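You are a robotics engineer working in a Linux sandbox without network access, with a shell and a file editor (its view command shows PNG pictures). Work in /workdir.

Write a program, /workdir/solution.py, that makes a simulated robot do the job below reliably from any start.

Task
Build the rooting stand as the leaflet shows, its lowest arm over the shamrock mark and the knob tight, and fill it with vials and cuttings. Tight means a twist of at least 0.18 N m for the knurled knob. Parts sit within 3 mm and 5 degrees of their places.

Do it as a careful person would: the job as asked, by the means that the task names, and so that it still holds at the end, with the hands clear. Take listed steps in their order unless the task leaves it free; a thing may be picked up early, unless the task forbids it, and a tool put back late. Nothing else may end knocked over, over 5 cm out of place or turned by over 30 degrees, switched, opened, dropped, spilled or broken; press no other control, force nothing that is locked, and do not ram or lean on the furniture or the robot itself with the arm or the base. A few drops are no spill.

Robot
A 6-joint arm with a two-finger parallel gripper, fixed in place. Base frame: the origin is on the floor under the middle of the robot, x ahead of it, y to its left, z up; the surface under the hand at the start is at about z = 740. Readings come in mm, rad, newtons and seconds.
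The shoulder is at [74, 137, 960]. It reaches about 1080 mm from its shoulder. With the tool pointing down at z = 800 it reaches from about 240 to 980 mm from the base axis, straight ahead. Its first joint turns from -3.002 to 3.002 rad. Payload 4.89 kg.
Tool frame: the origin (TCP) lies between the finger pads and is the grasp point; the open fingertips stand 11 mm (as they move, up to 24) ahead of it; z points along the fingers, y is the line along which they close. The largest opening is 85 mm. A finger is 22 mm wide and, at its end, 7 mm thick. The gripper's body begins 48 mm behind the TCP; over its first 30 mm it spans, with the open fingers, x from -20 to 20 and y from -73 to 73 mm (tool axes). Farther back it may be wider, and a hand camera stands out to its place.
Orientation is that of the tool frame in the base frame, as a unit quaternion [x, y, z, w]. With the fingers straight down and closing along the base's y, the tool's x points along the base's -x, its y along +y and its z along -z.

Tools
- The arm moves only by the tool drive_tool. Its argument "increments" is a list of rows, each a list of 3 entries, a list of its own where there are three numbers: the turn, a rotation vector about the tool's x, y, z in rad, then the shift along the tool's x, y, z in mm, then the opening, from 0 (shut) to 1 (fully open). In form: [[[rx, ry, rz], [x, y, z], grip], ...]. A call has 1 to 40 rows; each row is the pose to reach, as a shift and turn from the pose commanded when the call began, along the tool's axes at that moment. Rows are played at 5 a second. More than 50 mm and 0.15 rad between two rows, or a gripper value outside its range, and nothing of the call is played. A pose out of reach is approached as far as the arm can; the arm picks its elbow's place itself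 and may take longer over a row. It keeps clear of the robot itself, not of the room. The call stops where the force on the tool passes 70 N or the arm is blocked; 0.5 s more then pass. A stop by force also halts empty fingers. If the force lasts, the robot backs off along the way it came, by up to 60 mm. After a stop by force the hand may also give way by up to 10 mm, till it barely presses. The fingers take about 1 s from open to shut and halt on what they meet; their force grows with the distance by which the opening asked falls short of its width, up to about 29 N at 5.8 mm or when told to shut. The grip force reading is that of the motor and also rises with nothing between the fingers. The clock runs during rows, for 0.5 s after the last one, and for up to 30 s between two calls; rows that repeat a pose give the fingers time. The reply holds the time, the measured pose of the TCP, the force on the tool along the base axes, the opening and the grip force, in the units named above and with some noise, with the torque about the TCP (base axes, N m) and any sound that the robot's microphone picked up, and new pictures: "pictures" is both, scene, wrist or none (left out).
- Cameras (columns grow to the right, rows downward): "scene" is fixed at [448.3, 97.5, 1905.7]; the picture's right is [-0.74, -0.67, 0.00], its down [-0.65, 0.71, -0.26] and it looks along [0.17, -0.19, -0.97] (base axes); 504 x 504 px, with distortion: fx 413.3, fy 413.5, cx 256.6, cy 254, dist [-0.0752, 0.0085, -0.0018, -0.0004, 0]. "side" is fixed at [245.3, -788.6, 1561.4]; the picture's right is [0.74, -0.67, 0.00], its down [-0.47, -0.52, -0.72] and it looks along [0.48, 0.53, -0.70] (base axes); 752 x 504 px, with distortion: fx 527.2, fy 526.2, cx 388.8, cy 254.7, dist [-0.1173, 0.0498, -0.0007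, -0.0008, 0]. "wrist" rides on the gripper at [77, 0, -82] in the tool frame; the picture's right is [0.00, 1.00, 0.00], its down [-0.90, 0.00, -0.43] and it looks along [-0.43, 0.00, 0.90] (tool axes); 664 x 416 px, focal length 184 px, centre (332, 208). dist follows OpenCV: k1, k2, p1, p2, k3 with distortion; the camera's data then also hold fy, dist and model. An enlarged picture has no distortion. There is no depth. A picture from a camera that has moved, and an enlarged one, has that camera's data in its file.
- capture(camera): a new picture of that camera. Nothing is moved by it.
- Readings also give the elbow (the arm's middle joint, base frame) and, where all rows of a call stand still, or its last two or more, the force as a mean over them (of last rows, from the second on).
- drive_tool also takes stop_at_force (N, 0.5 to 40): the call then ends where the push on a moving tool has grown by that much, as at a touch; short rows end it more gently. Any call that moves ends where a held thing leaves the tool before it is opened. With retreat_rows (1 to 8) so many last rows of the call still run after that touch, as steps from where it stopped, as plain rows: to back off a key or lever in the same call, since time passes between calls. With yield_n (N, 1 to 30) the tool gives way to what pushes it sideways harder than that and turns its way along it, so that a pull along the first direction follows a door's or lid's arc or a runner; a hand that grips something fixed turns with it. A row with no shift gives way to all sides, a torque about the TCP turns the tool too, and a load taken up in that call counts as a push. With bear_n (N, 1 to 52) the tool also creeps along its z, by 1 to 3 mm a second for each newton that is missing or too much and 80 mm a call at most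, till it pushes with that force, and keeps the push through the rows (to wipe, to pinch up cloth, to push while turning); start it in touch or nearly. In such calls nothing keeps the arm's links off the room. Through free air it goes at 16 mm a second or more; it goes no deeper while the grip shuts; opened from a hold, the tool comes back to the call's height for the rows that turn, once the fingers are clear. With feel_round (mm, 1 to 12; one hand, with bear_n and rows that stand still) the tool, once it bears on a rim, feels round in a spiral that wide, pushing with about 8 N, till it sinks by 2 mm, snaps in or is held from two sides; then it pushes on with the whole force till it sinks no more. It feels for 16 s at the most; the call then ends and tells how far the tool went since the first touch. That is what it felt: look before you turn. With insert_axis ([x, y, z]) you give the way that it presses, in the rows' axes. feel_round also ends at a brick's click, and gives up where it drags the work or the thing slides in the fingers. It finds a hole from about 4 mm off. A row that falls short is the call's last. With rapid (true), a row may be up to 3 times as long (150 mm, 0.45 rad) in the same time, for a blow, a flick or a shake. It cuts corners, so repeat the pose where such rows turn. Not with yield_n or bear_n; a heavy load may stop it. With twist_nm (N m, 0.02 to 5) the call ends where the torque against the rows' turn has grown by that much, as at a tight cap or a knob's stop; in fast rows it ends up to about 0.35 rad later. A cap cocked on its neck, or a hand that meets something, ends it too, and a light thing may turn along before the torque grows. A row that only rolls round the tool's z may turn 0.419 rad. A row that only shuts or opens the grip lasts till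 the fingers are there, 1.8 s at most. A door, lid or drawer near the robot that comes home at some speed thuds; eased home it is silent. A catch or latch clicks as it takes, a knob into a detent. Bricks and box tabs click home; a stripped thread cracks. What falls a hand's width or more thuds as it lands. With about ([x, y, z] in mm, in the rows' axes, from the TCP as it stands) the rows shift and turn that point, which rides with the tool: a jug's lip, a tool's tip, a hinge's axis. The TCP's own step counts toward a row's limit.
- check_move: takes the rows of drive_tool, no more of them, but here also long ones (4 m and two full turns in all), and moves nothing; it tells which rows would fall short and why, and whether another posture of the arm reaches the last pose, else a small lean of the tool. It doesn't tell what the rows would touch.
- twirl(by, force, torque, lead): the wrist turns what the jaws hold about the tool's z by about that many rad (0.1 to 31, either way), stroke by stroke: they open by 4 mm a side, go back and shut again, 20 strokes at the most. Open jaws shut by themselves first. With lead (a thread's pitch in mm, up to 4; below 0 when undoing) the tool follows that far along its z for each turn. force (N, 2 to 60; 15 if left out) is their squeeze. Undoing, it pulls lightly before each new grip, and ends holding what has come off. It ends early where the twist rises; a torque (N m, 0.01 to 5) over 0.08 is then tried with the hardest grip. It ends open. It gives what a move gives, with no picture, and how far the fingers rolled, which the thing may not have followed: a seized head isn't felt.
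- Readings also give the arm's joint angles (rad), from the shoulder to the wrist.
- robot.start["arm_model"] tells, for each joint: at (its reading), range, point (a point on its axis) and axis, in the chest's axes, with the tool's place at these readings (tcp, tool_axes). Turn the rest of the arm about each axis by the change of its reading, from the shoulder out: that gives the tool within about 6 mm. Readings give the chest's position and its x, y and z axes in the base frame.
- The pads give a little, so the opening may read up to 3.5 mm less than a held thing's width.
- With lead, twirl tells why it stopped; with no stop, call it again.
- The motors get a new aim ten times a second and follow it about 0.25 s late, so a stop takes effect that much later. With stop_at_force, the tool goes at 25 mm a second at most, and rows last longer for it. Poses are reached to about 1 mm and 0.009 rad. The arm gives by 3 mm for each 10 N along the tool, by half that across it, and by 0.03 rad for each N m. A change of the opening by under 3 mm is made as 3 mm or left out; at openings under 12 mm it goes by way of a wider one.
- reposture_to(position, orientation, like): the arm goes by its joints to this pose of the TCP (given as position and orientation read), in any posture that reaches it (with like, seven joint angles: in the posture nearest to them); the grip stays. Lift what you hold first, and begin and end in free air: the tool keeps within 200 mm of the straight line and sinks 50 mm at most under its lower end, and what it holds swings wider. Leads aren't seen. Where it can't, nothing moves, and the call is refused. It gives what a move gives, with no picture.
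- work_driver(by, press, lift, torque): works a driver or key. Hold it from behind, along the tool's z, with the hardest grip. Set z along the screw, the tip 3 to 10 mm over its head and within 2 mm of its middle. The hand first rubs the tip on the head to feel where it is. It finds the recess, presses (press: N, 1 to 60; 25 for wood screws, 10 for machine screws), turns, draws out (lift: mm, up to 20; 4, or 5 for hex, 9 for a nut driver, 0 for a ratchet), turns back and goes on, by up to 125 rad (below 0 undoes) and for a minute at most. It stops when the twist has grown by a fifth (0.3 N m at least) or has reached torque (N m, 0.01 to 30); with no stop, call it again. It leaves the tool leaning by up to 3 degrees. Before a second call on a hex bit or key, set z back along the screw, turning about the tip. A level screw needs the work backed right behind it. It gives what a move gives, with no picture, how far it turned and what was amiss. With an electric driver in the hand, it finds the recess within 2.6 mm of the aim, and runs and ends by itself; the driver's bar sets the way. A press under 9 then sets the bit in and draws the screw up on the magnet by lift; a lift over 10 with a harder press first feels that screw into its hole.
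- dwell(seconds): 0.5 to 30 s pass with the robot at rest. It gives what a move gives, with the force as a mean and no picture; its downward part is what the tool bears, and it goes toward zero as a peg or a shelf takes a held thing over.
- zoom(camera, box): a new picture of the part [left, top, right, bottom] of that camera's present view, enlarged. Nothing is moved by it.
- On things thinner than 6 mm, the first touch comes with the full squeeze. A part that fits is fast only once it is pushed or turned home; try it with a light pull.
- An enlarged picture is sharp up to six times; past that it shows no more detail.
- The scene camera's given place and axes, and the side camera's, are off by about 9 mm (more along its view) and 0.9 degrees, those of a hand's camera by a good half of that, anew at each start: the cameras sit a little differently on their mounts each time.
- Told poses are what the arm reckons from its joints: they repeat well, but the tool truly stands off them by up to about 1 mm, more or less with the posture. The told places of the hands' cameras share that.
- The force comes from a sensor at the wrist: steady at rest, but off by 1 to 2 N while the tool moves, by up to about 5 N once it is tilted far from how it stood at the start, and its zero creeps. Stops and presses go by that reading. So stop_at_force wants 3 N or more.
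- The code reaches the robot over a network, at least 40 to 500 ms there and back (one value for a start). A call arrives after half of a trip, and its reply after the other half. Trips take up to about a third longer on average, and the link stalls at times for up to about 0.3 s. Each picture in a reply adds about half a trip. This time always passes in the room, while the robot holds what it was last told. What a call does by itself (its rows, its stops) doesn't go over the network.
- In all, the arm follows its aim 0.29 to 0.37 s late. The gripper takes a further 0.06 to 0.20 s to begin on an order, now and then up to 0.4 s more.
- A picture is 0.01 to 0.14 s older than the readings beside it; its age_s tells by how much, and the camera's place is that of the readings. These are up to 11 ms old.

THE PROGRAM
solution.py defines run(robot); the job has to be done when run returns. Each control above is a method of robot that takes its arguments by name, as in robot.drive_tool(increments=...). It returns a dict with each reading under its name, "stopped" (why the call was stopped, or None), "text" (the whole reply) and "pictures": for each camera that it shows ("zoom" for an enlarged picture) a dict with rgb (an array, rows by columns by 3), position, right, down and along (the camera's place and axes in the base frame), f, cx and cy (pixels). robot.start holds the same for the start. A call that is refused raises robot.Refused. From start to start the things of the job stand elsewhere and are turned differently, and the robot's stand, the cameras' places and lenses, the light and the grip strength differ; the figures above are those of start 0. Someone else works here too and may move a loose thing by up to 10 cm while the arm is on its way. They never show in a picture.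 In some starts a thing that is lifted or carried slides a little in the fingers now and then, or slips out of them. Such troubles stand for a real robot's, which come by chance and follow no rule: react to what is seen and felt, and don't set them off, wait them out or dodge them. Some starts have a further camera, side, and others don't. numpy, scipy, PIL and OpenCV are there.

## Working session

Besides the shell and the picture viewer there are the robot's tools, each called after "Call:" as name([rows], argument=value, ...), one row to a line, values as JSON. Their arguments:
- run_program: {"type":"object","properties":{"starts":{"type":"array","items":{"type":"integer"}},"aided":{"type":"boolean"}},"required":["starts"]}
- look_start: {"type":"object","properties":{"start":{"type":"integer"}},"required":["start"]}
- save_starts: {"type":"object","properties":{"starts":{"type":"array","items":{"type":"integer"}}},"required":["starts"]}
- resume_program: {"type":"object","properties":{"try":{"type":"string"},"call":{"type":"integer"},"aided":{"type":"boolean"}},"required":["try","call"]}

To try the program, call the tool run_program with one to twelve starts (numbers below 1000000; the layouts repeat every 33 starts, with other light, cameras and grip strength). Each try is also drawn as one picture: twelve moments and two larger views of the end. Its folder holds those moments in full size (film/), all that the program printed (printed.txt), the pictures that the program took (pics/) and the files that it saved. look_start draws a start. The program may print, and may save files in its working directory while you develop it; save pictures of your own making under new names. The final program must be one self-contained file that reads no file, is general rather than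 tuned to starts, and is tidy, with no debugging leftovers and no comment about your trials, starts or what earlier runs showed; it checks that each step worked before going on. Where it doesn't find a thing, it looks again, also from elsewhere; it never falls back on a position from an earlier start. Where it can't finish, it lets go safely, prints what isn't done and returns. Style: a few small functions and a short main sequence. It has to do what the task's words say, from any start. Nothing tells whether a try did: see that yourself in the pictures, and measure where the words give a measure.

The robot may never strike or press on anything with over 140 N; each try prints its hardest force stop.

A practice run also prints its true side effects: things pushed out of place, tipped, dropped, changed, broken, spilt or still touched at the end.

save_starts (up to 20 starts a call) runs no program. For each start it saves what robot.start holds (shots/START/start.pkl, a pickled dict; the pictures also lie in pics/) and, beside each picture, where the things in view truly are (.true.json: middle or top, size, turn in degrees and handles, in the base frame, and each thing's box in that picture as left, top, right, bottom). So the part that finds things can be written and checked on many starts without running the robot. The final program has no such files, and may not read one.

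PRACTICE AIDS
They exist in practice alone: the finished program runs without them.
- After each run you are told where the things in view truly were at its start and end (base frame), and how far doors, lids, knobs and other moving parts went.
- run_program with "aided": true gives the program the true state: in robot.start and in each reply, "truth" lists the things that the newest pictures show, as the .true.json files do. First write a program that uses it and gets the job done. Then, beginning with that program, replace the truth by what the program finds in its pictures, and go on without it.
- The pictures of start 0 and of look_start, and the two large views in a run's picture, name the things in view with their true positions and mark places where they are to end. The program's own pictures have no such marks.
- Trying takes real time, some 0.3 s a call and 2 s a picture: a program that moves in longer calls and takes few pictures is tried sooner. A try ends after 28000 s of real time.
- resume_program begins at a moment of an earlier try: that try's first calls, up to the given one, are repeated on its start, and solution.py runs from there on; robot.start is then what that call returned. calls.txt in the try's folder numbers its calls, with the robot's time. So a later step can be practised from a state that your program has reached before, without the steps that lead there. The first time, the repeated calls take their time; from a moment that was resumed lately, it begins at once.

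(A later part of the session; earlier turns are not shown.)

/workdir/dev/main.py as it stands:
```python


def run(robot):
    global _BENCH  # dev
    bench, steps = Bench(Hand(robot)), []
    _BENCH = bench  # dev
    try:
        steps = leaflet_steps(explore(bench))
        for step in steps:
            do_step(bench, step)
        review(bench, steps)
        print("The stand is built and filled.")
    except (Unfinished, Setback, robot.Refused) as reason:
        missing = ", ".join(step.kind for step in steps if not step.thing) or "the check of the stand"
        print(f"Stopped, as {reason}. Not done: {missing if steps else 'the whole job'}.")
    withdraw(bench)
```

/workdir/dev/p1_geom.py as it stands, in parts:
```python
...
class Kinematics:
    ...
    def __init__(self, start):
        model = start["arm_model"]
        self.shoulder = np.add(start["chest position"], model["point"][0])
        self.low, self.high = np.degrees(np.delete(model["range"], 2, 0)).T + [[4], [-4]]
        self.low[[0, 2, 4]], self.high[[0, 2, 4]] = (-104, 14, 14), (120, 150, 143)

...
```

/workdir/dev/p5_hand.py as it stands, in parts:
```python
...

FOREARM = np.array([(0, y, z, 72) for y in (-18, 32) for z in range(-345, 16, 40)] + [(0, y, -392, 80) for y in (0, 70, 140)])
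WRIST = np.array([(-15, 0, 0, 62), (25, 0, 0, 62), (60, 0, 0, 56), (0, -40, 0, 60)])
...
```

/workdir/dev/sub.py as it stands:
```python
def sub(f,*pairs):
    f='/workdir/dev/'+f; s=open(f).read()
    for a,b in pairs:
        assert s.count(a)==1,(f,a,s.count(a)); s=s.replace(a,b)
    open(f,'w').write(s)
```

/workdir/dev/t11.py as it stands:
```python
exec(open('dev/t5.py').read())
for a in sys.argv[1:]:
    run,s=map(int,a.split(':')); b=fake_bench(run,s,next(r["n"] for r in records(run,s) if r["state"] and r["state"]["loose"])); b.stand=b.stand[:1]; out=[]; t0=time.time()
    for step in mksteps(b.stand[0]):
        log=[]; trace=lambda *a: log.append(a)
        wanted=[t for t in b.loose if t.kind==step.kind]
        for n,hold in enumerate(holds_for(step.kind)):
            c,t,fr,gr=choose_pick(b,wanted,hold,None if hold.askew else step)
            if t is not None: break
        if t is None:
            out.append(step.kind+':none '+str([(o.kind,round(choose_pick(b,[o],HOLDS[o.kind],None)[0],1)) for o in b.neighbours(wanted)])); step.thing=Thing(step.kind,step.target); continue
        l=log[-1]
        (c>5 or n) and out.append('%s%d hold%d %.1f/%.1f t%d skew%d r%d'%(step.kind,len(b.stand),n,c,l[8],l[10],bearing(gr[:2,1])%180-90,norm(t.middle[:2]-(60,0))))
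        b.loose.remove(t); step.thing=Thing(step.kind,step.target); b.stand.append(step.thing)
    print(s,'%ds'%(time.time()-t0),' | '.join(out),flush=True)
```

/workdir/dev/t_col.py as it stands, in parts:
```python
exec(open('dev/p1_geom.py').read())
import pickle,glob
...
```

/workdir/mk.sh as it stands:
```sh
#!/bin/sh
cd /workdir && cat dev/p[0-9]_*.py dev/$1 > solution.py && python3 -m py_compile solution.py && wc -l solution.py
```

Call:
run_program(starts=[12])

```text
start 12: the program ran to its end; ended at 353 s after 284 calls; force stops 0; side effects: none; picture: runs/031_start12/film.png
truly, at the start (base frame, mm): marble foot middle [635.0, 230.0, 838.0], turned -90.0 degrees; foot collar middle [478.0, 289.0, 746.0], turned 166.0 degrees; long sleeve middle [681.0, 351.0, 760.0], turned -73.0 degrees; oak arm middle [352.0, 525.0, 746.0], turned 107.0 degrees; spacer ring middle [597.0, 447.0, 748.0], turned -61.0 degrees; oak arm middle [724.0, 466.0, 746.0], turned 3.0 degrees; spacer ring middle [848.0, 489.0, 748.0], turned -152.0 degrees; oak arm middle [575.0, 678.0, 746.0], turned 168.0 degrees; spacer ring middle [573.0, 536.0, 748.0], turned 157.0 degrees; oak arm middle [926.0, 550.0, 746.0], turned 5.0 degrees; top washer middle [726.0, 696.0, 744.0], turned -21.0 degrees; blue vial middle [415.0, 121.0, 776.0], turned -118.0 degrees; spider plantlet middle [764.0, 105.0, 753.0], turned -99.0 degrees; blue vial middle [766.0, 191.0, 776.0], turned 145.0 degrees; purple cutting middle [567.0, -189.0, 756.0], turned 89.0 degrees; blue vial middle [528.0, -220.0, 776.0], turned 46.0 degrees
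truly, at the end (base frame, mm): marble foot middle [635.0, 230.0, 838.0], turned -90.0 degrees; foot collar middle [478.0, 289.0, 746.0], turned 166.0 degrees; long sleeve middle [681.0, 351.0, 760.0], turned -73.0 degrees; oak arm middle [352.0, 525.0, 746.0], turned 107.0 degrees; spacer ring middle [597.0, 447.0, 748.0], turned -61.0 degrees; oak arm middle [724.0, 466.0, 746.0], turned 3.0 degrees; spacer ring middle [848.0, 489.0, 748.0], turned -152.0 degrees; oak arm middle [575.0, 678.0, 746.0], turned 168.0 degrees; spacer ring middle [573.0, 536.0, 748.0], turned 157.0 degrees; oak arm middle [926.0, 550.0, 746.0], turned 5.0 degrees; top washer middle [726.0, 696.0, 744.0], turned -21.0 degrees; blue vial middle [415.0, 121.0, 776.0], turned -118.0 degrees; spider plantlet middle [764.0, 105.0, 753.0], turned -99.0 degrees; blue vial middle [766.0, 191.0, 776.0], turned 145.0 degrees; purple cutting middle [567.0, -189.0, 756.0], turned 89.0 degrees; blue vial middle [528.0, -220.0, 776.0], turned 46.0 degrees
PRESS  of base, trunk or arm so far: 33 N
-60 -28 k 18 post in forearm frame [ 54.1 -29.7 -81.8] q [ 25.  64.  58. -26.  90.  -0.] F [ 0.4  1.  -2.1]
-60 7 k 15 post in forearm frame [ 58.6   7.4 -76.9] q [ 21.  63.  58. -36.  90.   0.] F [ 0.5  0.4 -1.2]
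-60 -50 k 23 post in forearm frame [ 37.9 -50.  -90.6] q [ 26.  66.  58. -34.  90.   0.] F [ 0.1  0.8 -1.5]
-60 -70 k 23 post in forearm frame [ 37.3 -69.1 -89.6] q [ 28.  65.  59. -34.  90.  -0.] F [ 0.2  0.6 -1. ]
-60 45 k 23 post in forearm frame [ 35.   45.1 -89.9] q [ 18.  66.  59. -25.  90.   0.] F [ 0.6  1.  -1.1]
-60 70 k 23 post in forearm frame [ 37.5  69.8 -90.4] q [ 15.  65.  59. -25.  90.   0.] F [ 0.7  1.  -0.9]
-140 7 the way was blocked
-140 -28 the way was blocked
-140 -50 k 23 post in forearm frame [  36.2  -51.3 -157.9] q [ 27.  77.  36. -45.  60.   0.] F [2.1 0.5 1. ]
-140 50 no pose [17.13925463 71.3304199  35.88425459] 14.491170640855827
PRESS  of base, trunk or arm so far: 38 N
0 7 k 14 post in forearm frame [ 61.4   6.2 -16. ] q [21. 55. 70. -6. 90.  0.] F [ 1.   1.9 -1.7]
0 -28 k 16 post in forearm frame [ 54.1 -27.2 -20.3] q [24. 56. 71. -6. 90. -0.] F [ 0.8  1.8 -1.1]
0 -60 k 23 post in forearm frame [ 37.  -59.3 -32.4] q [27. 57. 71. -4. 90. -0.] F [ 0.8  1.5 -1.6]
0 70 k 23 post in forearm frame [ 36.2  69.8 -32.3] q [15. 57. 72. -4. 90.  0.] F [ 0.9  2.1 -1.5]
-30 -45 k 21 post in forearm frame [ 47.  -44.5 -56.3] q [ 26.  61.  65. -15.  90.  -0.] F [ 0.3  1.3 -1.5]
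```

```bash
cd /workdir && grep -B3 -A1 "SHORT" runs/031_start12/trace.txt | cut -c1-260 | head -20; python3 - <<'EOF'
exec(open('dev/sub.py').read())
sub('p5_hand.py',
('''FOREARM = np.array([(0, y, z, 72) for y in (-18, 32) for z in range(-345, 16, 40)] + [(0, y, -392, 80) for y in (0, 70, 140)])''',
'''FOREARM = np.array([(0, -3, z, 66) for z in range(-375, 1, 25)] + [(0, 60, 0, 58)] + [(0, y, -392, 80) for y in (0, 70, 140)])'''))
EOF
(timeout 540 python3 dev/t11.py 27:0 27:1 27:3 27:4 27:5 > /tmp/a.txt 2>&1 &) ; timeout 540 python3 dev/t11.py 27:9 27:12 27:13 27:14 27:17; sleep 5; cat /tmp/a.txt
```

```text
  65   play 6 [507.00 261.10 1200.50] miss [0.23, -0.01, -0.14] [0.03, 0.09, -0.02] F [0.6, 1.0, -1.9] T [0.05 0.08 -0.07] w 85.10 0.00 t 149.90  
  66   play 4 [506.80 261.10 1140.40] miss [0.01, 0.04, -0.13] [0.03, 0.09, -0.02] F [0.8, 1.1, -0.9] T [0.07 -0.01 -0.05] w 85.10 0.20 t 151.40  
  78   play 9 [523.60 254.10 1169.20] miss [-83.42, 53.5, -21.01] [-27.73, -8.18, -2.11] F [0.3, 1.5, -1.8] T [0.10 0.10 -0.02] w 85.10 0.10 t 180.60  
  78 SHORT 0]] | hardest press of base, trunk or arm so far: 33 N
  79   play 8 [523.40 254.10 1169.20] miss [-80.68, 27.09, -7.42] [-29.27, -9.06, -5.02] F [0.2, 1.3, -2.0] T [0.07 0.12 -0.03] w 85.10 0.00 t 181.80  
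  79 SHORT 0]] | hardest press of base, trunk or arm so far: 33 N
  80   play 10 [486.20 496.60 1195.30] miss [-0.73, -0.52, 1.14] [0.04, -0.06, 0.04] F [2.1, 0.3, 0.8] T [-0.07 -0.26 -0.05] w 85.10 0.10 t 184.60  
9 13s arm9 hold2 6.8/0.0 t27 skew-29 r972 | purple19 hold0 13.4/inf t108 skew0 r997
12 17s spider:none [('purple', np.float64(2.0))]
13 12s purple19 hold0 15.1/inf t117 skew0 r947
14 14s spider18 hold0 13.3/inf t-99 skew0 r977
17 12s arm9 hold2 6.8/0.0 t45 skew30 r957
0 13s spider18 hold0 13.1/inf t-90 skew0 r896 | purple19 hold0 13.4/inf t-108 skew0 r976
1 9s arm9 hold2 3.1/0.0 t45 skew15 r993
3 15s spider18 hold0 13.8/inf t126 skew0 r944 | purple19 hold0 14.9/inf t-99 skew0 r708
4 11s arm:none []
5 11s collar1 hold0 15.3/inf t27 skew0 r788 | arm7 hold0 13.4/inf t-18 skew0 r913 | arm9 hold2 4.0/0.0 t27 skew-15 r989
```

```bash
cd /workdir && python3 - <<'EOF'
exec(open('dev/sub.py').read())
sub('p1_geom.py',('self.low[[0, 2, 4]], self.high[[0, 2, 4]] = (-104, 14, 14), (120, 150, 143)','self.low[[0, 2, 3, 4]], self.high[[0, 2, 4]] = (-104, 14, -38, 14), (120, 150, 143)'))
EOF
./mk.sh main.py
```

```text
1534 solution.py
```

Call:
run_program(starts=[3,5,12,13,2,6,7,8,10,11,15,16])

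```text
start 3: the program ran to its end; ended at 1255 s after 457 calls; force stops 0; side effects: none; picture: runs/032_start3/film.png
truly, at the start (base frame, mm): marble foot middle [503.0, 463.0, 838.0], turned -49.0 degrees; foot collar middle [159.0, 453.0, 746.0], turned -124.0 degrees; long sleeve middle [385.0, 422.0, 760.0], turned 149.0 degrees; oak arm middle [30.0, 601.0, 746.0], turned -130.0 degrees; spacer ring middle [146.0, 718.0, 748.0], turned 144.0 degrees; oak arm middle [304.0, 787.0, 746.0], turned 151.0 degrees; spacer ring middle [151.0, 627.0, 748.0], turned 130.0 degrees; oak arm middle [9.0, 795.0, 746.0], turned -23.0 degrees; spacer ring middle [66.0, 467.0, 748.0], turned 161.0 degrees; oak arm middle [389.0, 593.0, 746.0], turned -43.0 degrees; top washer middle [301.0, 681.0, 744.0], turned 80.0 degrees; blue vial middle [532.0, 246.0, 776.0], turned 120.0 degrees; spider plantlet middle [800.0, 584.0, 753.0], turned -9.0 degrees; blue vial middle [632.0, 147.0, 776.0], turned 10.0 degrees; purple cutting middle [658.0, 384.0, 770.0], turned 48.0 degrees; blue vial middle [460.0, 329.0, 776.0], turned 109.0 degrees
truly, at the end (base frame, mm): marble foot middle [503.0, 463.0, 838.0], turned -49.0 degrees; foot collar middle [503.0, 464.0, 772.0], turned -105.0 degrees; long sleeve middle [504.0, 463.0, 798.0], turned 145.0 degrees; oak arm middle [475.0, 439.0, 824.0], turned -139.0 degrees; spacer ring middle [504.0, 463.0, 894.0], turned 115.0 degrees; oak arm middle [531.0, 488.0, 880.0], turned 41.0 degrees; spacer ring middle [504.0, 463.0, 838.0], turned 133.0 degrees; oak arm middle [528.0, 435.0, 852.0], turned -49.0 degrees; spacer ring middle [503.0, 464.0, 866.0], turned 166.0 degrees; oak arm middle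 [479.0, 492.0, 908.0], turned 130.0 degrees; top washer middle [503.0, 463.0, 918.0], turned 94.0 degrees; blue vial middle [560.0, 512.0, 862.0], turned 143.0 degrees; spider plantlet middle [833.0, 576.0, 753.0], turned -57.0 degrees; blue vial middle [553.0, 407.0, 834.0], turned -20.0 degrees; purple cutting middle [658.0, 384.0, 770.0], turned 48.0 degrees; blue vial middle [455.0, 521.0, 890.0], turned 107.0 degrees
twist 0.3 9
16 purple the grip is not free after all
16 purple the fingers are empty
17 spider there is no free way
17 spider there is no free way
17 spider there is no free way
17 spider there is no free way
17 spider there is no free way
17 spider there is no free way
17 spider there is no free way
17 spider there is no free way
17 spider there is no free way
17 spider there is no free way
17 spider there is no free way
17 spider there is no free way
Stopped, as spider: there is no free way. Not done: spider, purple.

start 5: the program ran to its end; ended at 1533 s after 657 calls; force stops 0; side effects: none; picture: runs/032_start5/film.png
truly, at the start (base frame, mm): marble foot middle [357.0, 612.0, 838.0], turned -45.0 degrees; foot collar middle [461.0, 680.0, 746.0], turned 76.0 degrees; long sleeve middle [117.0, 665.0, 760.0], turned -66.0 degrees; oak arm middle [-131.0, 773.0, 746.0], turned 147.0 degrees; spacer ring middle [263.0, 452.0, 748.0], turned 3.0 degrees; oak arm middle [23.0, 764.0, 746.0], turned -112.0 degrees; spacer ring middle [-54.0, 857.0, 748.0], turned 167.0 degrees; oak arm middle [126.0, 911.0, 746.0], turned -101.0 degrees; spacer ring middle [150.0, 520.0, 748.0], turned 54.0 degrees; oak arm middle [211.0, 978.0, 746.0], turned -57.0 degrees; top washer middle [276.0, 863.0, 744.0], turned -150.0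 degrees; blue vial middle [726.0, 623.0, 776.0], turned -96.0 degrees; spider plantlet middle [489.0, 643.0, 755.0], turned -6.0 degrees; blue vial middle [329.0, 392.0, 776.0], turned 5.0 degrees; purple cutting middle [405.0, 490.0, 757.0], turned -69.0 degrees; blue vial middle [353.0, 456.0, 776.0], turned -176.0 degrees
truly, at the end (base frame, mm): marble foot middle [357.0, 612.0, 838.0], turned -45.0 degrees; foot collar middle [357.0, 612.0, 772.0], turned 120.0 degrees; long sleeve middle [358.0, 612.0, 798.0], turned -62.0 degrees; oak arm middle [331.0, 585.0, 824.0], turned -135.0 degrees; spacer ring middle [358.0, 612.0, 894.0], turned 10.0 degrees; oak arm middle [384.0, 585.0, 852.0], turned -45.0 degrees; spacer ring middle [358.0, 612.0, 838.0], turned 139.0 degrees; oak arm middle [384.0, 638.0, 880.0], turned 45.0 degrees; spacer ring middle [357.0, 612.0, 866.0], turned 49.0 degrees; oak arm middle [330.0, 638.0, 908.0], turned 135.0 degrees; top washer middle [358.0, 611.0, 918.0], turned -172.0 degrees; blue vial middle [305.0, 665.0, 890.0], turned -97.0 degrees; spider plantlet middle [412.0, 663.0, 914.0], turned 168.0 degrees; blue vial middle [410.0, 664.0, 862.0], turned 6.0 degrees; purple cutting middle [302.0, 663.0, 942.0], turned -150.0 degrees; blue vial middle [304.0, 559.0, 806.0], turned -75.0 degrees
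6 arm it slipped out
twist 0.27 5
15 spider things are not where they were
18 purple the fingers are empty
18 purple the grip is not free after all
The stand is built and filled.

start 12: the program ran to its end; ended at 1008 s after 409 calls; force stops 0; side effects: none; picture: runs/032_start12/film.png
truly, at the start (base frame, mm): marble foot middle [635.0, 230.0, 838.0], turned -90.0 degrees; foot collar middle [478.0, 289.0, 746.0], turned 166.0 degrees; long sleeve middle [681.0, 351.0, 760.0], turned -73.0 degrees; oak arm middle [352.0, 525.0, 746.0], turned 107.0 degrees; spacer ring middle [597.0, 447.0, 748.0], turned -61.0 degrees; oak arm middle [724.0, 466.0, 746.0], turned 3.0 degrees; spacer ring middle [848.0, 489.0, 748.0], turned -152.0 degrees; oak arm middle [575.0, 678.0, 746.0], turned 168.0 degrees; spacer ring middle [573.0, 536.0, 748.0], turned 157.0 degrees; oak arm middle [926.0, 550.0, 746.0], turned 5.0 degrees; top washer middle [726.0, 696.0, 744.0], turned -21.0 degrees; blue vial middle [415.0, 121.0, 776.0], turned -118.0 degrees; spider plantlet middle [764.0, 105.0, 753.0], turned -99.0 degrees; blue vial middle [766.0, 191.0, 776.0], turned 145.0 degrees; purple cutting middle [567.0, -189.0, 756.0], turned 89.0 degrees; blue vial middle [528.0, -220.0, 776.0], turned 46.0 degrees
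truly, at the end (base frame, mm): marble foot middle [635.0, 230.0, 838.0], turned -90.0 degrees; foot collar middle [635.0, 231.0, 772.0], turned 130.0 degrees; long sleeve middle [634.0, 230.0, 798.0], turned -77.0 degrees; oak arm middle [598.0, 230.0, 824.0], turned 180.0 degrees; spacer ring middle [635.0, 230.0, 866.0], turned -71.0 degrees; oak arm middle [672.0, 230.0, 880.0], turned 0.0 degrees; spacer ring middle [635.0, 230.0, 894.0], turned -162.0 degrees; oak arm middle [635.0, 193.0, 852.0], turned -90.0 degrees; spacer ring middle [636.0, 230.0, 838.0], turned 139.0 degrees; oak arm middle [635.0, 268.0, 908.0], turned 89.0 degrees; top washer middle [634.0, 230.0, 918.0], turned -44.0 degrees; blue vial middle [636.0, 305.0, 890.0], turned -114.0 degrees; spider plantlet middle [764.0, 105.0, 753.0], turned -99.0 degrees; blue vial middle [709.0, 230.0, 862.0], turned 165.0 degrees; purple cutting middle [567.0, -189.0, 756.0], turned 89.0 degrees; blue vial middle [635.0, 155.0, 834.0], turned 71.0 degrees
twist 0.26 8
15 spider there is no free way
15 spider there is no free way
15 spider there is no free way
15 spider there is no free way
15 spider there is no free way
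15 spider there is no free way
15 spider there is no free way
15 spider there is no free way
15 spider there is no free way
15 spider there is no free way
15 spider there is no free way
15 spider there is no free way
Stopped, as spider: there is no free way. Not done: spider, purple, spider, purple.

start 13: the program ran to its end; ended at 1046 s after 440 calls; force stops 0; side effects: none; picture: runs/032_start13/film.png
truly, at the start (base frame, mm): marble foot middle [388.0, 520.0, 838.0], turned -51.0 degrees; foot collar middle [372.0, 356.0, 746.0], turned -41.0 degrees; long sleeve middle [473.0, 632.0, 760.0], turned -48.0 degrees; oak arm middle [200.0, 546.0, 746.0], turned -134.0 degrees; spacer ring middle [296.0, 684.0, 748.0], turned 12.0 degrees; oak arm middle [59.0, 733.0, 746.0], turned -48.0 degrees; spacer ring middle [359.0, 904.0, 748.0], turned 41.0 degrees; oak arm middle [168.0, 757.0, 746.0], turned -23.0 degrees; spacer ring middle [307.0, 801.0, 748.0], turned -149.0 degrees; oak arm middle [208.0, 870.0, 746.0], turned 143.0 degrees; top washer middle [429.0, 669.0, 744.0], turned -89.0 degrees; blue vial middle [386.0, 271.0, 776.0], turned 44.0 degrees; spider plantlet middle [490.0, 215.0, 753.0], turned 5.0 degrees; blue vial middle [688.0, 455.0, 776.0], turned -29.0 degrees; purple cutting middle [804.0, 587.0, 757.0], turned 172.0 degrees; blue vial middle [353.0, 228.0, 776.0], turned -47.0 degrees
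truly, at the end (base frame, mm): marble foot middle [388.0, 520.0, 838.0], turned -51.0 degrees; foot collar middle [389.0, 519.0, 772.0], turned -36.0 degrees; long sleeve middle [388.0, 519.0, 798.0], turned -42.0 degrees; oak arm middle [360.0, 496.0, 824.0], turned -141.0 degrees; spacer ring middle [389.0, 520.0, 838.0], turned 19.0 degrees; oak arm middle [412.0, 491.0, 852.0], turned -51.0 degrees; spacer ring middle [388.0, 520.0, 894.0], turned 29.0 degrees; oak arm middle [417.0, 544.0, 880.0], turned 39.0 degrees; spacer ring middle [388.0, 521.0, 866.0], turned -151.0 degrees; oak arm middle [365.0, 549.0, 908.0], turned 128.0 degrees; top washer middle [389.0, 520.0, 918.0], turned -111.0 degrees; blue vial middle [446.0, 566.0, 862.0], turned 64.0 degrees; spider plantlet middle [331.0, 475.0, 858.0], turned -98.0 degrees; blue vial middle [330.0, 473.0, 806.0], turned -129.0 degrees; purple cutting middle [804.0, 587.0, 757.0], turned 172.0 degrees; blue vial middle [342.0, 579.0, 890.0], turned -42.0 degrees
twist 0.27 5
17 spider there is no free way
17 spider there is no free way
17 spider there is no free way
17 spider there is no free way
17 spider there is no free way
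17 spider there is no free way
17 spider there is no free way
17 spider there is no free way
17 spider there is no free way
17 spider there is no free way
17 spider there is no free way
17 spider there is no free way
Stopped, as spider: there is no free way. Not done: spider, purple.

start 2: the program ran to its end; ended at 1588 s after 682 calls; force stops 0; side effects: none; picture: runs/032_start2/film.png
truly, at the start (base frame, mm): marble foot middle [428.0, 19.0, 838.0], turned 81.0 degrees; foot collar middle [459.0, 218.0, 746.0], turned 21.0 degrees; long sleeve middle [778.0, 168.0, 760.0], turned 93.0 degrees; oak arm middle [547.0, 422.0, 746.0], turned -91.0 degrees; spacer ring middle [694.0, 108.0, 748.0], turned 58.0 degrees; oak arm middle [612.0, 450.0, 746.0], turned -87.0 degrees; spacer ring middle [639.0, 193.0, 748.0], turned 4.0 degrees; oak arm middle [447.0, 370.0, 746.0], turned 113.0 degrees; spacer ring middle [808.0, 444.0, 748.0], turned -91.0 degrees; oak arm middle [723.0, 329.0, 746.0], turned 64.0 degrees; top washer middle [639.0, 143.0, 744.0], turned 178.0 degrees; blue vial middle [737.0, -438.0, 776.0], turned -9.0 degrees; spider plantlet middle [864.0, -446.0, 753.0], turned 113.0 degrees; blue vial middle [441.0, -396.0, 776.0], turned 66.0 degrees; purple cutting middle [533.0, 70.0, 753.0], turned 41.0 degrees; blue vial middle [734.0, -60.0, 776.0], turned 130.0 degrees
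truly, at the end (base frame, mm): marble foot middle [428.0, 19.0, 838.0], turned 81.0 degrees; foot collar middle [428.0, 19.0, 772.0], turned 10.0 degrees; long sleeve middle [428.0, 19.0, 798.0], turned 128.0 degrees; oak arm middle [434.0, 56.0, 852.0], turned 80.0 degrees; spacer ring middle [428.0, 19.0, 894.0], turned 83.0 degrees; oak arm middle [465.0, 13.0, 824.0], turned -9.0 degrees; spacer ring middle [427.0, 19.0, 866.0], turned 6.0 degrees; oak arm middle [421.0, -18.0, 908.0], turned -101.0 degrees; spacer ring middle [427.0, 19.0, 838.0], turned -76.0 degrees; oak arm middle [391.0, 25.0, 880.0], turned 170.0 degrees; top washer middle [427.0, 19.0, 918.0], turned 176.0 degrees; blue vial middle [502.0, 7.0, 806.0], turned -142.0 degrees; spider plantlet middle [352.0, 34.0, 914.0], turned -34.0 degrees; blue vial middle [440.0, 92.0, 834.0], turned 35.0 degrees; purple cutting middle [412.0, -54.0, 942.0], turned 170.0 degrees; blue vial middle [353.0, 32.0, 862.0], turned -69.0 degrees
0 collar it slipped out
0 collar things are not where they were
twist 0.28 14
18 purple the grip is not free after all
18 purple the grip is not free after all
18 purple the grip is not free after all
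PRESS  of base, trunk or arm so far: 50 N
PRESS  of base, trunk or arm so far: 53 N
18 purple the way was blocked
PRESS  of base, trunk or arm so far: 53 N
stop
PRESS  of base, trunk or arm so far: 53 N
18 purple the fingers are empty
PRESS  of base, trunk or arm so far: 53 N
stop
PRESS  of base, trunk or arm so far: 53 N
The stand is built and filled.

start 6: the program ran to its end; ended at 1372 s after 554 calls; force stops 0; side effects: none; picture: runs/032_start6/film.png
truly, at the start (base frame, mm): marble foot middle [675.0, 276.0, 838.0], turned -89.0 degrees; foot collar middle [587.0, 112.0, 746.0], turned 84.0 degrees; long sleeve middle [843.0, 602.0, 760.0], turned 17.0 degrees; oak arm middle [544.0, 637.0, 746.0], turned -166.0 degrees; spacer ring middle [319.0, 404.0, 748.0], turned 102.0 degrees; oak arm middle [626.0, 406.0, 746.0], turned 158.0 degrees; spacer ring middle [744.0, 403.0, 748.0], turned -29.0 degrees; oak arm middle [664.0, 561.0, 746.0], turned 61.0 degrees; spacer ring middle [901.0, 529.0, 748.0], turned 146.0 degrees; oak arm middle [512.0, 350.0, 746.0], turned 112.0 degrees; top washer middle [521.0, 526.0, 744.0], turned 12.0 degrees; blue vial middle [436.0, 258.0, 776.0], turned 5.0 degrees; spider plantlet middle [293.0, -148.0, 754.0], turned 108.0 degrees; blue vial middle [582.0, 21.0, 776.0], turned -154.0 degrees; purple cutting middle [759.0, 188.0, 757.0], turned -170.0 degrees; blue vial middle [872.0, -53.0, 776.0], turned -81.0 degrees
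truly, at the end (base frame, mm): marble foot middle [675.0, 276.0, 838.0], turned -89.0 degrees; foot collar middle [675.0, 276.0, 772.0], turned -9.0 degrees; long sleeve middle [675.0, 275.0, 798.0], turned 82.0 degrees; oak arm middle [676.0, 238.0, 852.0], turned -89.0 degrees; spacer ring middle [676.0, 276.0, 838.0], turned 101.0 degrees; oak arm middle [713.0, 277.0, 880.0], turned 1.0 degrees; spacer ring middle [675.0, 276.0, 866.0], turned -22.0 degrees; oak arm middle [638.0, 275.0, 824.0], turned -179.0 degrees; spacer ring middle [676.0, 275.0, 894.0], turned 132.0 degrees; oak arm middle [675.0, 313.0, 908.0], turned 91.0 degrees; top washer middle [675.0, 275.0, 918.0], turned -11.0 degrees; blue vial middle [673.0, 350.0, 890.0], turned 27.0 degrees; spider plantlet middle [748.0, 280.0, 914.0], turned -15.0 degrees; blue vial middle [677.0, 201.0, 834.0], turned -126.0 degrees; purple cutting middle [670.0, 352.0, 942.0], turned 140.0 degrees; blue vial middle [601.0, 274.0, 806.0], turned -137.0 degrees
twist 0.27 5
10 knob the way was blocked
The stand is built and filled.

start 7: the program ran to its end; ended at 1411 s after 551 calls; force stops 0; side effects: none; picture: runs/032_start7/film.png
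truly, at the start (base frame, mm): marble foot middle [310.0, 432.0, 838.0], turned -74.0 degrees; foot collar middle [473.0, 651.0, 746.0], turned 151.0 degrees; long sleeve middle [73.0, 591.0, 760.0], turned 179.0 degrees; oak arm middle [40.0, 729.0, 746.0], turned 137.0 degrees; spacer ring middle [528.0, 612.0, 748.0], turned -177.0 degrees; oak arm middle [213.0, 684.0, 746.0], turned -8.0 degrees; spacer ring middle [333.0, 882.0, 748.0], turned 75.0 degrees; oak arm middle [371.0, 786.0, 746.0], turned -61.0 degrees; spacer ring middle [327.0, 650.0, 748.0], turned -101.0 degrees; oak arm middle [189.0, 926.0, 746.0], turned -92.0 degrees; top washer middle [385.0, 570.0, 744.0], turned -106.0 degrees; blue vial middle [481.0, 487.0, 776.0], turned -49.0 degrees; spider plantlet middle [890.0, 257.0, 753.0], turned -126.0 degrees; blue vial middle [473.0, 210.0, 776.0], turned -106.0 degrees; purple cutting middle [484.0, 408.0, 757.0], turned 160.0 degrees; blue vial middle [548.0, 501.0, 776.0], turned 149.0 degrees
truly, at the end (base frame, mm): marble foot middle [310.0, 432.0, 838.0], turned -75.0 degrees; foot collar middle [310.0, 432.0, 772.0], turned 171.0 degrees; long sleeve middle [310.0, 432.0, 798.0], turned -160.0 degrees; oak arm middle [321.0, 396.0, 852.0], turned -74.0 degrees; spacer ring middle [310.0, 432.0, 866.0], turned -174.0 degrees; oak arm middle [274.0, 422.0, 824.0], turned -165.0 degrees; spacer ring middle [311.0, 432.0, 894.0], turned 50.0 degrees; oak arm middle [346.0, 443.0, 880.0], turned 15.0 degrees; spacer ring middle [310.0, 432.0, 838.0], turned -92.0 degrees; oak arm middle [301.0, 469.0, 908.0], turned 105.0 degrees; top washer middle [310.0, 433.0, 918.0], turned -111.0 degrees; blue vial middle [383.0, 453.0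, 862.0], turned -33.0 degrees; spider plantlet middle [381.0, 451.0, 914.0], turned 67.0 degrees; blue vial middle [239.0, 413.0, 806.0], turned -171.0 degrees; purple cutting middle [292.0, 508.0, 942.0], turned 86.0 degrees; blue vial middle [291.0, 505.0, 890.0], turned 132.0 degrees
4 arm it slipped out
twist 0.26 4
The stand is built and filled.

start 8: the program ran to its end; ended at 1106 s after 446 calls; force stops 0; side effects: none; picture: runs/032_start8/film.png
truly, at the start (base frame, mm): marble foot middle [592.0, 187.0, 838.0], turned -91.0 degrees; foot collar middle [722.0, 244.0, 746.0], turned -50.0 degrees; long sleeve middle [808.0, 548.0, 760.0], turned -154.0 degrees; oak arm middle [348.0, 417.0, 746.0], turned 146.0 degrees; spacer ring middle [562.0, 635.0, 748.0], turned -11.0 degrees; oak arm middle [669.0, 366.0, 746.0], turned -164.0 degrees; spacer ring middle [498.0, 329.0, 748.0], turned -78.0 degrees; oak arm middle [479.0, 452.0, 746.0], turned -1.0 degrees; spacer ring middle [579.0, 476.0, 748.0], turned -177.0 degrees; oak arm middle [678.0, 522.0, 746.0], turned 82.0 degrees; top washer middle [680.0, 693.0, 744.0], turned 112.0 degrees; blue vial middle [772.0, 4.0, 776.0], turned 45.0 degrees; spider plantlet middle [477.0, 186.0, 754.0], turned -70.0 degrees; blue vial middle [625.0, -260.0, 776.0], turned -149.0 degrees; purple cutting middle [674.0, -298.0, 753.0], turned 118.0 degrees; blue vial middle [415.0, -39.0, 776.0], turned -31.0 degrees
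truly, at the end (base frame, mm): marble foot middle [592.0, 187.0, 838.0], turned -91.0 degrees; foot collar middle [592.0, 188.0, 772.0], turned -80.0 degrees; long sleeve middle [591.0, 187.0, 798.0], turned -147.0 degrees; oak arm middle [629.0, 186.0, 880.0], turned -2.0 degrees; spacer ring middle [592.0, 188.0, 866.0], turned -42.0 degrees; oak arm middle [593.0, 225.0, 908.0], turned 88.0 degrees; spacer ring middle [592.0, 187.0, 838.0], turned -82.0 degrees; oak arm middle [555.0, 188.0, 824.0], turned 179.0 degrees; spacer ring middle [591.0, 187.0, 894.0], turned 164.0 degrees; oak arm middle [591.0, 150.0, 852.0], turned -92.0 degrees; top washer middle [592.0, 187.0, 918.0], turned 80.0 degrees; blue vial middle [667.0, 185.0, 862.0], turned 38.0 degrees; spider plantlet middle [478.0, 168.0, 757.0], turned -9.0 degrees; blue vial middle [590.0, 112.0, 834.0], turned -107.0 degrees; purple cutting middle [591.0, 114.0, 886.0], turned 41.0 degrees; blue vial middle [595.0, 262.0, 890.0], turned -28.0 degrees
twist 0.32 7
17 spider there is no free way
17 spider there is no free way
17 spider there is no free way
17 spider there is no free way
17 spider there is no free way
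17 spider there is no free way
17 spider there is no free way
17 spider there is no free way
17 spider there is no free way
17 spider there is no free way
17 spider there is no free way
17 spider there is no free way
Stopped, as spider: there is no free way. Not done: spider, purple.

start 10: the program ran to its end; ended at 1597 s after 641 calls; force stops 0; side effects: none; picture: runs/032_start10/film.png
truly, at the start (base frame, mm): marble foot middle [673.0, -147.0, 838.0], turned -74.0 degrees; foot collar middle [513.0, -21.0, 746.0], turned 85.0 degrees; long sleeve middle [749.0, 243.0, 760.0], turned -19.0 degrees; oak arm middle [773.0, 81.0, 746.0], turned -104.0 degrees; spacer ring middle [842.0, 145.0, 748.0], turned 125.0 degrees; oak arm middle [567.0, 197.0, 746.0], turned 126.0 degrees; spacer ring middle [583.0, 371.0, 748.0], turned -73.0 degrees; oak arm middle [833.0, 264.0, 746.0], turned 128.0 degrees; spacer ring middle [752.0, 310.0, 748.0], turned 73.0 degrees; oak arm middle [578.0, 59.0, 746.0], turned 167.0 degrees; top washer middle [498.0, -149.0, 744.0], turned 86.0 degrees; blue vial middle [803.0, -192.0, 776.0], turned 106.0 degrees; spider plantlet middle [390.0, -498.0, 753.0], turned 42.0 degrees; blue vial middle [765.0, -576.0, 776.0], turned 72.0 degrees; purple cutting middle [925.0, -543.0, 757.0], turned 11.0 degrees; blue vial middle [432.0, -433.0, 776.0], turned -120.0 degrees
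truly, at the end (base frame, mm): marble foot middle [673.0, -147.0, 838.0], turned -74.0 degrees; foot collar middle [672.0, -147.0, 772.0], turned 88.0 degrees; long sleeve middle [673.0, -147.0, 798.0], turned -21.0 degrees; oak arm middle [709.0, -136.0, 880.0], turned 15.0 degrees; spacer ring middle [673.0, -146.0, 894.0], turned 107.0 degrees; oak arm middle [663.0, -110.0, 908.0], turned 105.0 degrees; spacer ring middle [673.0, -146.0, 866.0], turned -93.0 degrees; oak arm middle [684.0, -182.0, 852.0], turned -74.0 degrees; spacer ring middle [674.0, -147.0, 838.0], turned 56.0 degrees; oak arm middle [637.0, -157.0, 824.0], turned -165.0 degrees; top washer middle [673.0, -147.0, 918.0], turned 72.0 degrees; blue vial middle [654.0, -74.0, 890.0], turned 112.0 degrees; spider plantlet middle [601.0, -163.0, 858.0], turned -58.0 degrees; blue vial middle [601.0, -166.0, 806.0], turned 151.0 degrees; purple cutting middle [652.0, -72.0, 942.0], turned 118.0 degrees; blue vial middle [694.0, -219.0, 834.0], turned -108.0 degrees
twist 0.28 10
10 knob the way was blocked
16 purple the fingers are empty
16 purple the stand is not to be seen
The stand is built and filled.

start 11: the program ran to its end; ended at 1258 s after 522 calls; force stops 0; side effects: none; picture: runs/032_start11/film.png
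truly, at the start (base frame, mm): marble foot middle [352.0, 667.0, 838.0], turned 147.0 degrees; foot collar middle [-39.0, 589.0, 746.0], turned 16.0 degrees; long sleeve middle [174.0, 543.0, 760.0], turned -55.0 degrees; oak arm middle [-57.0, 767.0, 746.0], turned -48.0 degrees; spacer ring middle [267.0, 505.0, 748.0], turned 65.0 degrees; oak arm middle [116.0, 659.0, 746.0], turned -64.0 degrees; spacer ring middle [287.0, 559.0, 748.0], turned 121.0 degrees; oak arm middle [24.0, 927.0, 746.0], turned 44.0 degrees; spacer ring middle [126.0, 775.0, 748.0], turned -129.0 degrees; oak arm middle [231.0, 929.0, 746.0], turned -155.0 degrees; top washer middle [164.0, 864.0, 744.0], turned 59.0 degrees; blue vial middle [700.0, 323.0, 776.0], turned 90.0 degrees; spider plantlet middle [260.0, 460.0, 756.0], turned -88.0 degrees; blue vial middle [438.0, 506.0, 776.0], turned 117.0 degrees; purple cutting middle [670.0, 270.0, 753.0], turned -58.0 degrees; blue vial middle [253.0, 291.0, 776.0], turned -90.0 degrees
truly, at the end (base frame, mm): marble foot middle [351.0, 667.0, 838.0], turned 147.0 degrees; foot collar middle [351.0, 667.0, 772.0], turned 87.0 degrees; long sleeve middle [352.0, 667.0, 798.0], turned -135.0 degrees; oak arm middle [371.0, 699.0, 824.0], turned 57.0 degrees; spacer ring middle [352.0, 667.0, 866.0], turned 92.0 degrees; oak arm middle [331.0, 636.0, 880.0], turned -123.0 degrees; spacer ring middle [352.0, 667.0, 894.0], turned 122.0 degrees; oak arm middle [320.0, 687.0, 852.0], turned 147.0 degrees; spacer ring middle [351.0, 667.0, 838.0], turned -134.0 degrees; oak arm middle [383.0, 646.0, 908.0], turned -34.0 degrees; top washer middle [351.0, 668.0, 918.0], turned 43.0 degrees; blue vial middle [391.0, 731.0, 806.0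], turned -38.0 degrees; spider plantlet middle [392.0, 733.0, 858.0], turned -92.0 degrees; blue vial middle [289.0, 708.0, 834.0], turned 147.0 degrees; purple cutting middle [292.0, 708.0, 886.0], turned -17.0 degrees; blue vial middle [414.0, 627.0, 890.0], turned -83.0 degrees
2 arm it slipped out
twist 0.28 6
The stand is built and filled.

start 15: the program ran to its end; ended at 1342 s after 556 calls; force stops 0; side effects: none; picture: runs/032_start15/film.png
truly, at the start (base frame, mm): marble foot middle [617.0, 104.0, 838.0], turned -88.0 degrees; foot collar middle [493.0, 93.0, 746.0], turned -37.0 degrees; long sleeve middle [583.0, 395.0, 760.0], turned -138.0 degrees; oak arm middle [466.0, 244.0, 746.0], turned 100.0 degrees; spacer ring middle [652.0, 564.0, 748.0], turned -118.0 degrees; oak arm middle [588.0, 286.0, 746.0], turned 3.0 degrees; spacer ring middle [371.0, 245.0, 748.0], turned 172.0 degrees; oak arm middle [953.0, 421.0, 746.0], turned 63.0 degrees; spacer ring middle [733.0, 116.0, 748.0], turned -94.0 degrees; oak arm middle [786.0, 476.0, 746.0], turned -161.0 degrees; top washer middle [579.0, 454.0, 744.0], turned 96.0 degrees; blue vial middle [838.0, -166.0, 776.0], turned 148.0 degrees; spider plantlet middle [326.0, -61.0, 753.0], turned 99.0 degrees; blue vial middle [410.0, -249.0, 776.0], turned 63.0 degrees; purple cutting middle [732.0, 75.0, 756.0], turned 29.0 degrees; blue vial middle [763.0, -344.0, 776.0], turned 134.0 degrees
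truly, at the end (base frame, mm): marble foot middle [617.0, 104.0, 838.0], turned -88.0 degrees; foot collar middle [618.0, 103.0, 772.0], turned -12.0 degrees; long sleeve middle [618.0, 104.0, 798.0], turned -128.0 degrees; oak arm middle [580.0, 102.0, 824.0], turned -178.0 degrees; spacer ring middle [618.0, 104.0, 838.0], turned -151.0 degrees; oak arm middle [619.0, 66.0, 852.0], turned -88.0 degrees; spacer ring middle [617.0, 104.0, 866.0], turned 161.0 degrees; oak arm middle [616.0, 141.0, 908.0], turned 92.0 degrees; spacer ring middle [617.0, 104.0, 894.0], turned -95.0 degrees; oak arm middle [655.0, 104.0, 880.0], turned 0.0 degrees; top washer middle [617.0, 104.0, 918.0], turned 68.0 degrees; blue vial middle [621.0, 29.0, 834.0], turned 128.0 degrees; spider plantlet middle [691.0, 105.0, 914.0], turned -3.0 degrees; blue vial middle [543.0, 101.0, 806.0], turned 28.0 degrees; purple cutting middle [752.0, 74.0, 753.0], turned 16.0 degrees; blue vial middle [693.0, 104.0, 862.0], turned 108.0 degrees
8 arm the way was blocked
twist 0.3 6
17 spider the fingers are empty
17 spider the grip is not free after all
18 purple things are not where they were
18 purple there is no free way
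18 purple there is no free way
18 purple there is no free way
18 purple there is no free way
18 purple there is no free way
18 purple there is no free way
18 purple there is no free way
18 purple there is no free way
18 purple there is no free way
18 purple there is no free way
18 purple there is no free way
Stopped, as purple: there is no free way. Not done: purple.

start 16: the program ran to its end; ended at 1516 s after 603 calls; force stops 0; side effects: none; picture: runs/032_start16/film.png
truly, at the start (base frame, mm): marble foot middle [421.0, 553.0, 838.0], turned -40.0 degrees; foot collar middle [137.0, 792.0, 746.0], turned 40.0 degrees; long sleeve middle [493.0, 663.0, 760.0], turned 108.0 degrees; oak arm middle [228.0, 979.0, 746.0], turned -83.0 degrees; spacer ring middle [263.0, 626.0, 748.0], turned -38.0 degrees; oak arm middle [62.0, 910.0, 746.0], turned 3.0 degrees; spacer ring middle [242.0, 532.0, 748.0], turned -56.0 degrees; oak arm middle [324.0, 723.0, 746.0], turned 44.0 degrees; spacer ring middle [160.0, 567.0, 748.0], turned 7.0 degrees; oak arm middle [296.0, 839.0, 746.0], turned -155.0 degrees; top washer middle [215.0, 666.0, 744.0], turned 35.0 degrees; blue vial middle [314.0, 497.0, 776.0], turned -61.0 degrees; spider plantlet middle [464.0, 291.0, 753.0], turned -51.0 degrees; blue vial middle [263.0, 360.0, 776.0], turned -92.0 degrees; purple cutting middle [731.0, 530.0, 757.0], turned -63.0 degrees; blue vial middle [728.0, 486.0, 776.0], turned -115.0 degrees
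truly, at the end (base frame, mm): marble foot middle [421.0, 553.0, 838.0], turned -40.0 degrees; foot collar middle [422.0, 553.0, 772.0], turned 125.0 degrees; long sleeve middle [421.0, 553.0, 798.0], turned 106.0 degrees; oak arm middle [450.0, 529.0, 852.0], turned -40.0 degrees; spacer ring middle [421.0, 553.0, 838.0], turned -44.0 degrees; oak arm middle [393.0, 577.0, 908.0], turned 139.0 degrees; spacer ring middle [421.0, 552.0, 894.0], turned -65.0 degrees; oak arm middle [397.0, 524.0, 824.0], turned -130.0 degrees; spacer ring middle [421.0, 553.0, 866.0], turned 0.0 degrees; oak arm middle [445.0, 581.0, 880.0], turned 49.0 degrees; top washer middle [421.0, 552.0, 918.0], turned 21.0 degrees; blue vial middle [478.0, 505.0, 834.0], turned -65.0 degrees; spider plantlet middle [375.0, 498.0, 858.0], turned -92.0 degrees; blue vial middle [469.0, 610.0, 862.0], turned -98.0 degrees; purple cutting middle [363.0, 600.0, 942.0], turned -127.0 degrees; blue vial middle [373.0, 496.0, 806.0], turned -21.0 degrees
4 arm it slipped out
twist 0.29 8
The stand is built and filled.
```

```bash
cd /workdir; for s in 3 12 13 8 15; do echo "=== $s"; grep -m1 -B12 "no free way" runs/032_start$s/trace.txt | grep -v " map " | cut -c1-200; done
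```

```text
=== 3
1834   play 6 [810.20 539.70 808.80] miss [0.01, 0.13, 0.13] [0.22, -0.13, -0.38] F [-1.0, -1.5, 1.2] T [0.07 -0.08 -0.05] w 40.10 0.10 t 1205.80  
1834 view 136
1834 homing 0.91 0.89 [1.13, -0.37, 5.13] []
1835   play 3 [806.10 547.50 800.50] miss [0.04, -0.55, -0.69] [0.07, 0.36, 0.36] F [-1.2, -1.6, 1.4] T [0.07 -0.11 -0.07] w 40.10 0.00 t 1208.00  
1836   play 8 5 [804.20 565.60 775.30] miss [-0.06, 0.87, 0.36] [-0.03, -0.32, 0.04] F [-0.8, -1.7, 0.9] T [0.13 -0.07 -0.03] w 40.10 0.10 t 1210.70  
1838   play 3 [804.20 565.50 775.30] miss [-0.08, 0.01, -0.06] [0.08, 0.07, 0.02] F [-1.1, -1.7, 1.1] T [0.12 -0.09 -0.04] w 26.00 4.20 t 1212.70 stopped in row 3: the held thing left the tool; the co
1839   play 3 [804.20 565.60 775.30] miss [0.08, -0.01, 0.06] [0.0, -0.0, 0.0] F [-0.9, -1.7, 1.2] T [0.11 -0.08 -0.03] w 24.90 1.10 t 1214.30  
1840   play 3 [804.20 565.60 775.30] miss [-0.0, 0.0, 0.0] [0.0, -0.0, 0.0] F [-1.1, -1.5, 1.0] T [0.10 -0.10 -0.04] w 24.90 1.60 t 1215.90  
1842   play 9 12 [803.90 565.70 820.70] miss [0.26, -0.37, -0.23] [-0.0, -0.0, 0.0] F [-1.2, -1.5, 1.3] T [0.07 -0.10 -0.07] w 24.90 1.00 t 1218.70  
1843 view 137
1843 load 0.82 0.82 [0.22, 0.5, 1.55] [0.28, -0.75, -0.53]
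1844 put down spider [258.92, 503.07, 754.07] 0.00
1844 SETBACK there is no free way
=== 12
1685 homing 0.93 0.93 [-0.81, -0.8, 3.02] []
1686   play 7 [905.70 -74.10 813.60] miss [0.07, -0.43, 0.16] [0.19, -0.16, 0.32] F [1.0, -0.6, 4.1] T [-0.28 0.14 0.06] w 39.60 0.10 t 970.90  
1687 view 115
1687 homing 0.87 0.90 [-0.06, 0.07, -0.7] []
1688   play 4 [910.90 -62.40 800.10] miss [0.04, -0.54, -0.58] [-0.12, -0.05, -0.24] F [1.2, -0.4, 3.6] T [-0.26 0.11 0.03] w 39.60 0.10 t 972.70  
1689   play 8 5 [908.10 -46.40 773.80] miss [0.38, 0.26, 0.31] [0.24, 0.07, 0.02] F [1.3, -0.5, 3.6] T [-0.24 0.12 0.04] w 39.60 0.10 t 975.00  
1690   play 3 [908.10 -46.40 773.90] miss [0.05, -0.01, -0.09] [0.0, 0.0, -0.0] F [1.6, -0.5, 3.8] T [-0.24 0.17 0.07] w 25.20 0.60 t 976.80  
1691   play 3 [908.10 -46.40 773.90] miss [-0.0, 0.0, 0.0] [0.0, 0.0, -0.0] F [1.3, -0.5, 3.8] T [-0.24 0.13 0.05] w 25.20 1.40 t 978.10  
1693   play 9 12 [908.30 -46.30 818.80] miss [0.04, 0.21, 0.11] [0.0, 0.0, 0.0] F [1.5, 0.2, 2.9] T [-0.28 0.15 0.08] w 25.20 1.40 t 980.70  
1693 view 116
1693 load 0.88 0.88 [0.64, -0.2, 1.46] [-0.09, 1.23, 0.18]
1694 put down spider [462.46, 401.54, 753.44] 0.00
1694 SETBACK there is no free way
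=== 13
1698 view 128
1698 homing 0.93 0.93 [0.93, -0.16, 0.41] []
1699   play 6 [525.30 446.60 811.10] miss [-0.2, -0.03, 0.43] [-0.02, -0.08, 0.16] F [-2.1, 0.6, -0.5] T [-0.06 -0.21 -0.08] w 40.30 0.10 t 1020.90  
1700 view 129
1700 homing 0.86 0.91 [1.34, 0.13, 0.73] []
1701   play 3 [518.00 445.50 799.20] miss [0.21, 0.18, -0.76] [0.09, 0.18, -0.04] F [-2.3, 0.9, -0.3] T [-0.11 -0.24 -0.05] w 40.30 0.00 t 1022.40  
1702   play 8 5 [506.00 451.60 770.90] miss [-0.49, -0.23, 0.57] [0.05, -0.34, 0.36] F [-2.2, 0.8, -0.6] T [-0.09 -0.21 -0.07] w 40.30 0.00 t 1024.80  
1703   play 3 [506.00 451.50 771.00] miss [0.06, -0.07, -0.11] [-0.0, 0.0, -0.0] F [-2.3, 0.9, -0.3] T [-0.11 -0.24 -0.08] w 25.00 0.40 t 1026.50  
1704   play 3 [506.00 451.50 771.00] miss [-0.0, 0.0, 0.0] [-0.0, 0.0, -0.0] F [-2.3, 0.9, -0.5] T [-0.10 -0.23 -0.08] w 25.00 0.80 t 1027.90  
1706   play 9 12 [506.00 451.50 816.30] miss [0.11, 0.08, -0.27] [0.16, -0.11, -0.09] F [-2.7, 1.4, -1.5] T [-0.14 -0.22 -0.07] w 25.00 0.80 t 1030.40  
1706 view 130
1706 load 0.92 0.92 [-0.2, 0.05, -0.02] [-0.04, -0.01, 0.07]
1708 SETBACK there is no free way
=== 8
1713 view 129
1713 homing 0.87 0.87 [-1.6, 0.69, -0.31] []
1714   play 3 [447.70 194.20 799.40] miss [0.57, -1.03, -0.72] [-0.21, -0.08, -0.28] F [-1.1, -0.1, -0.1] T [0.01 -0.14 0.05] w 39.60 0.00 t 1076.60  
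1715   play 8 5 [463.30 186.90 773.30] miss [-0.14, 0.64, 0.5] [0.08, 0.03, 0.43] F [-1.8, 0.5, 2.0] T [-0.04 -0.13 0.03] w 39.60 0.10 t 1079.30 stopped in row 8: the force on the tool changed by as m
1716   play 3 [463.20 186.90 773.20] miss [-0.09, -0.1, 0.04] [0.0, 0.0, 0.0] F [-1.2, 0.2, 0.3] T [-0.02 -0.12 0.04] w 25.50 1.20 t 1081.00  
1717   play 3 [463.30 186.90 773.20] miss [0.07, 0.05, 0.05] [0.0, 0.0, 0.0] F [-1.3, 0.3, 0.3] T [-0.03 -0.13 0.03] w 25.20 0.90 t 1082.30  
1725   play 10 12 [463.00 186.70 818.00] miss [-0.39, -0.11, 0.06] [0.0, 0.0, 0.0] F [-1.7, 0.1, 0.0] T [-0.02 -0.20 0.04] w 24.90 0.00 t 1084.90 stopped in row 10: the held thing left the tool; the c
1727 view 130
1727 load 0.01 0.38 [5.42, -0.02, 4.11] [-0.13, 23.26, 0.02]
1728   play 1 12 [463.00 186.70 818.00] miss [-0.39, -0.11, 0.06] [-0.0, -0.0, 0.0] F [-1.7, 0.4, -0.1] T [-0.04 -0.20 0.03] w 24.90 0.10 t 1086.20  
1728 view 131
1728 load 0.00 0.43 [3.67, 0.74, 5.29] [-1.63, 6.12, -0.75]
1729 SETBACK there is no free way
=== 15
1923 view 161
1923 homing 0.89 0.89 [-0.24, -0.94, -2.97] []
1924   play 6 [761.90 74.40 812.10] miss [0.15, -0.21, -0.27] [-0.12, 0.04, 0.17] F [0.2, 0.2, 0.5] T [0.02 0.02 0.04] w 40.50 0.10 t 1314.50  
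1925 view 162
1925 homing 0.88 0.86 [0.12, -0.62, -2.02] []
1925   play 3 [761.20 76.40 797.50] miss [-0.35, 0.45, 0.16] [-0.22, 0.1, 0.0] F [-0.2, 0.2, 0.8] T [0.00 -0.06 0.04] w 40.50 0.10 t 1316.10  
1926   play 8 5 [752.50 78.90 768.80] miss [0.14, -0.22, 0.24] [0.12, -0.02, 0.04] F [-0.3, 0.2, 2.0] T [0.06 -0.08 0.03] w 40.50 0.10 t 1318.40  
1927   play 3 [752.50 78.90 768.80] miss [0.0, 0.0, 0.0] [0.0, 0.0, -0.0] F [-0.1, -0.2, 1.1] T [0.06 -0.06 0.03] w 24.90 1.00 t 1320.20  
1928   play 3 [752.50 78.90 768.80] miss [0.0, 0.0, 0.0] [0.0, 0.0, -0.0] F [-0.2, -0.2, 1.1] T [0.08 -0.08 0.01] w 24.90 0.50 t 1321.50  
1930   play 10 12 [752.50 79.00 814.20] miss [0.15, -0.07, -0.38] [-0.0, 0.0, 0.0] F [-0.2, 0.4, 0.2] T [-0.01 -0.04 0.03] w 24.90 0.70 t 1324.30  
1931 view 163
1931 load 0.80 0.80 [0.31, -0.56, 0.37] [0.01, 0.19, 0.7]
1932 SETBACK there is no free way
```

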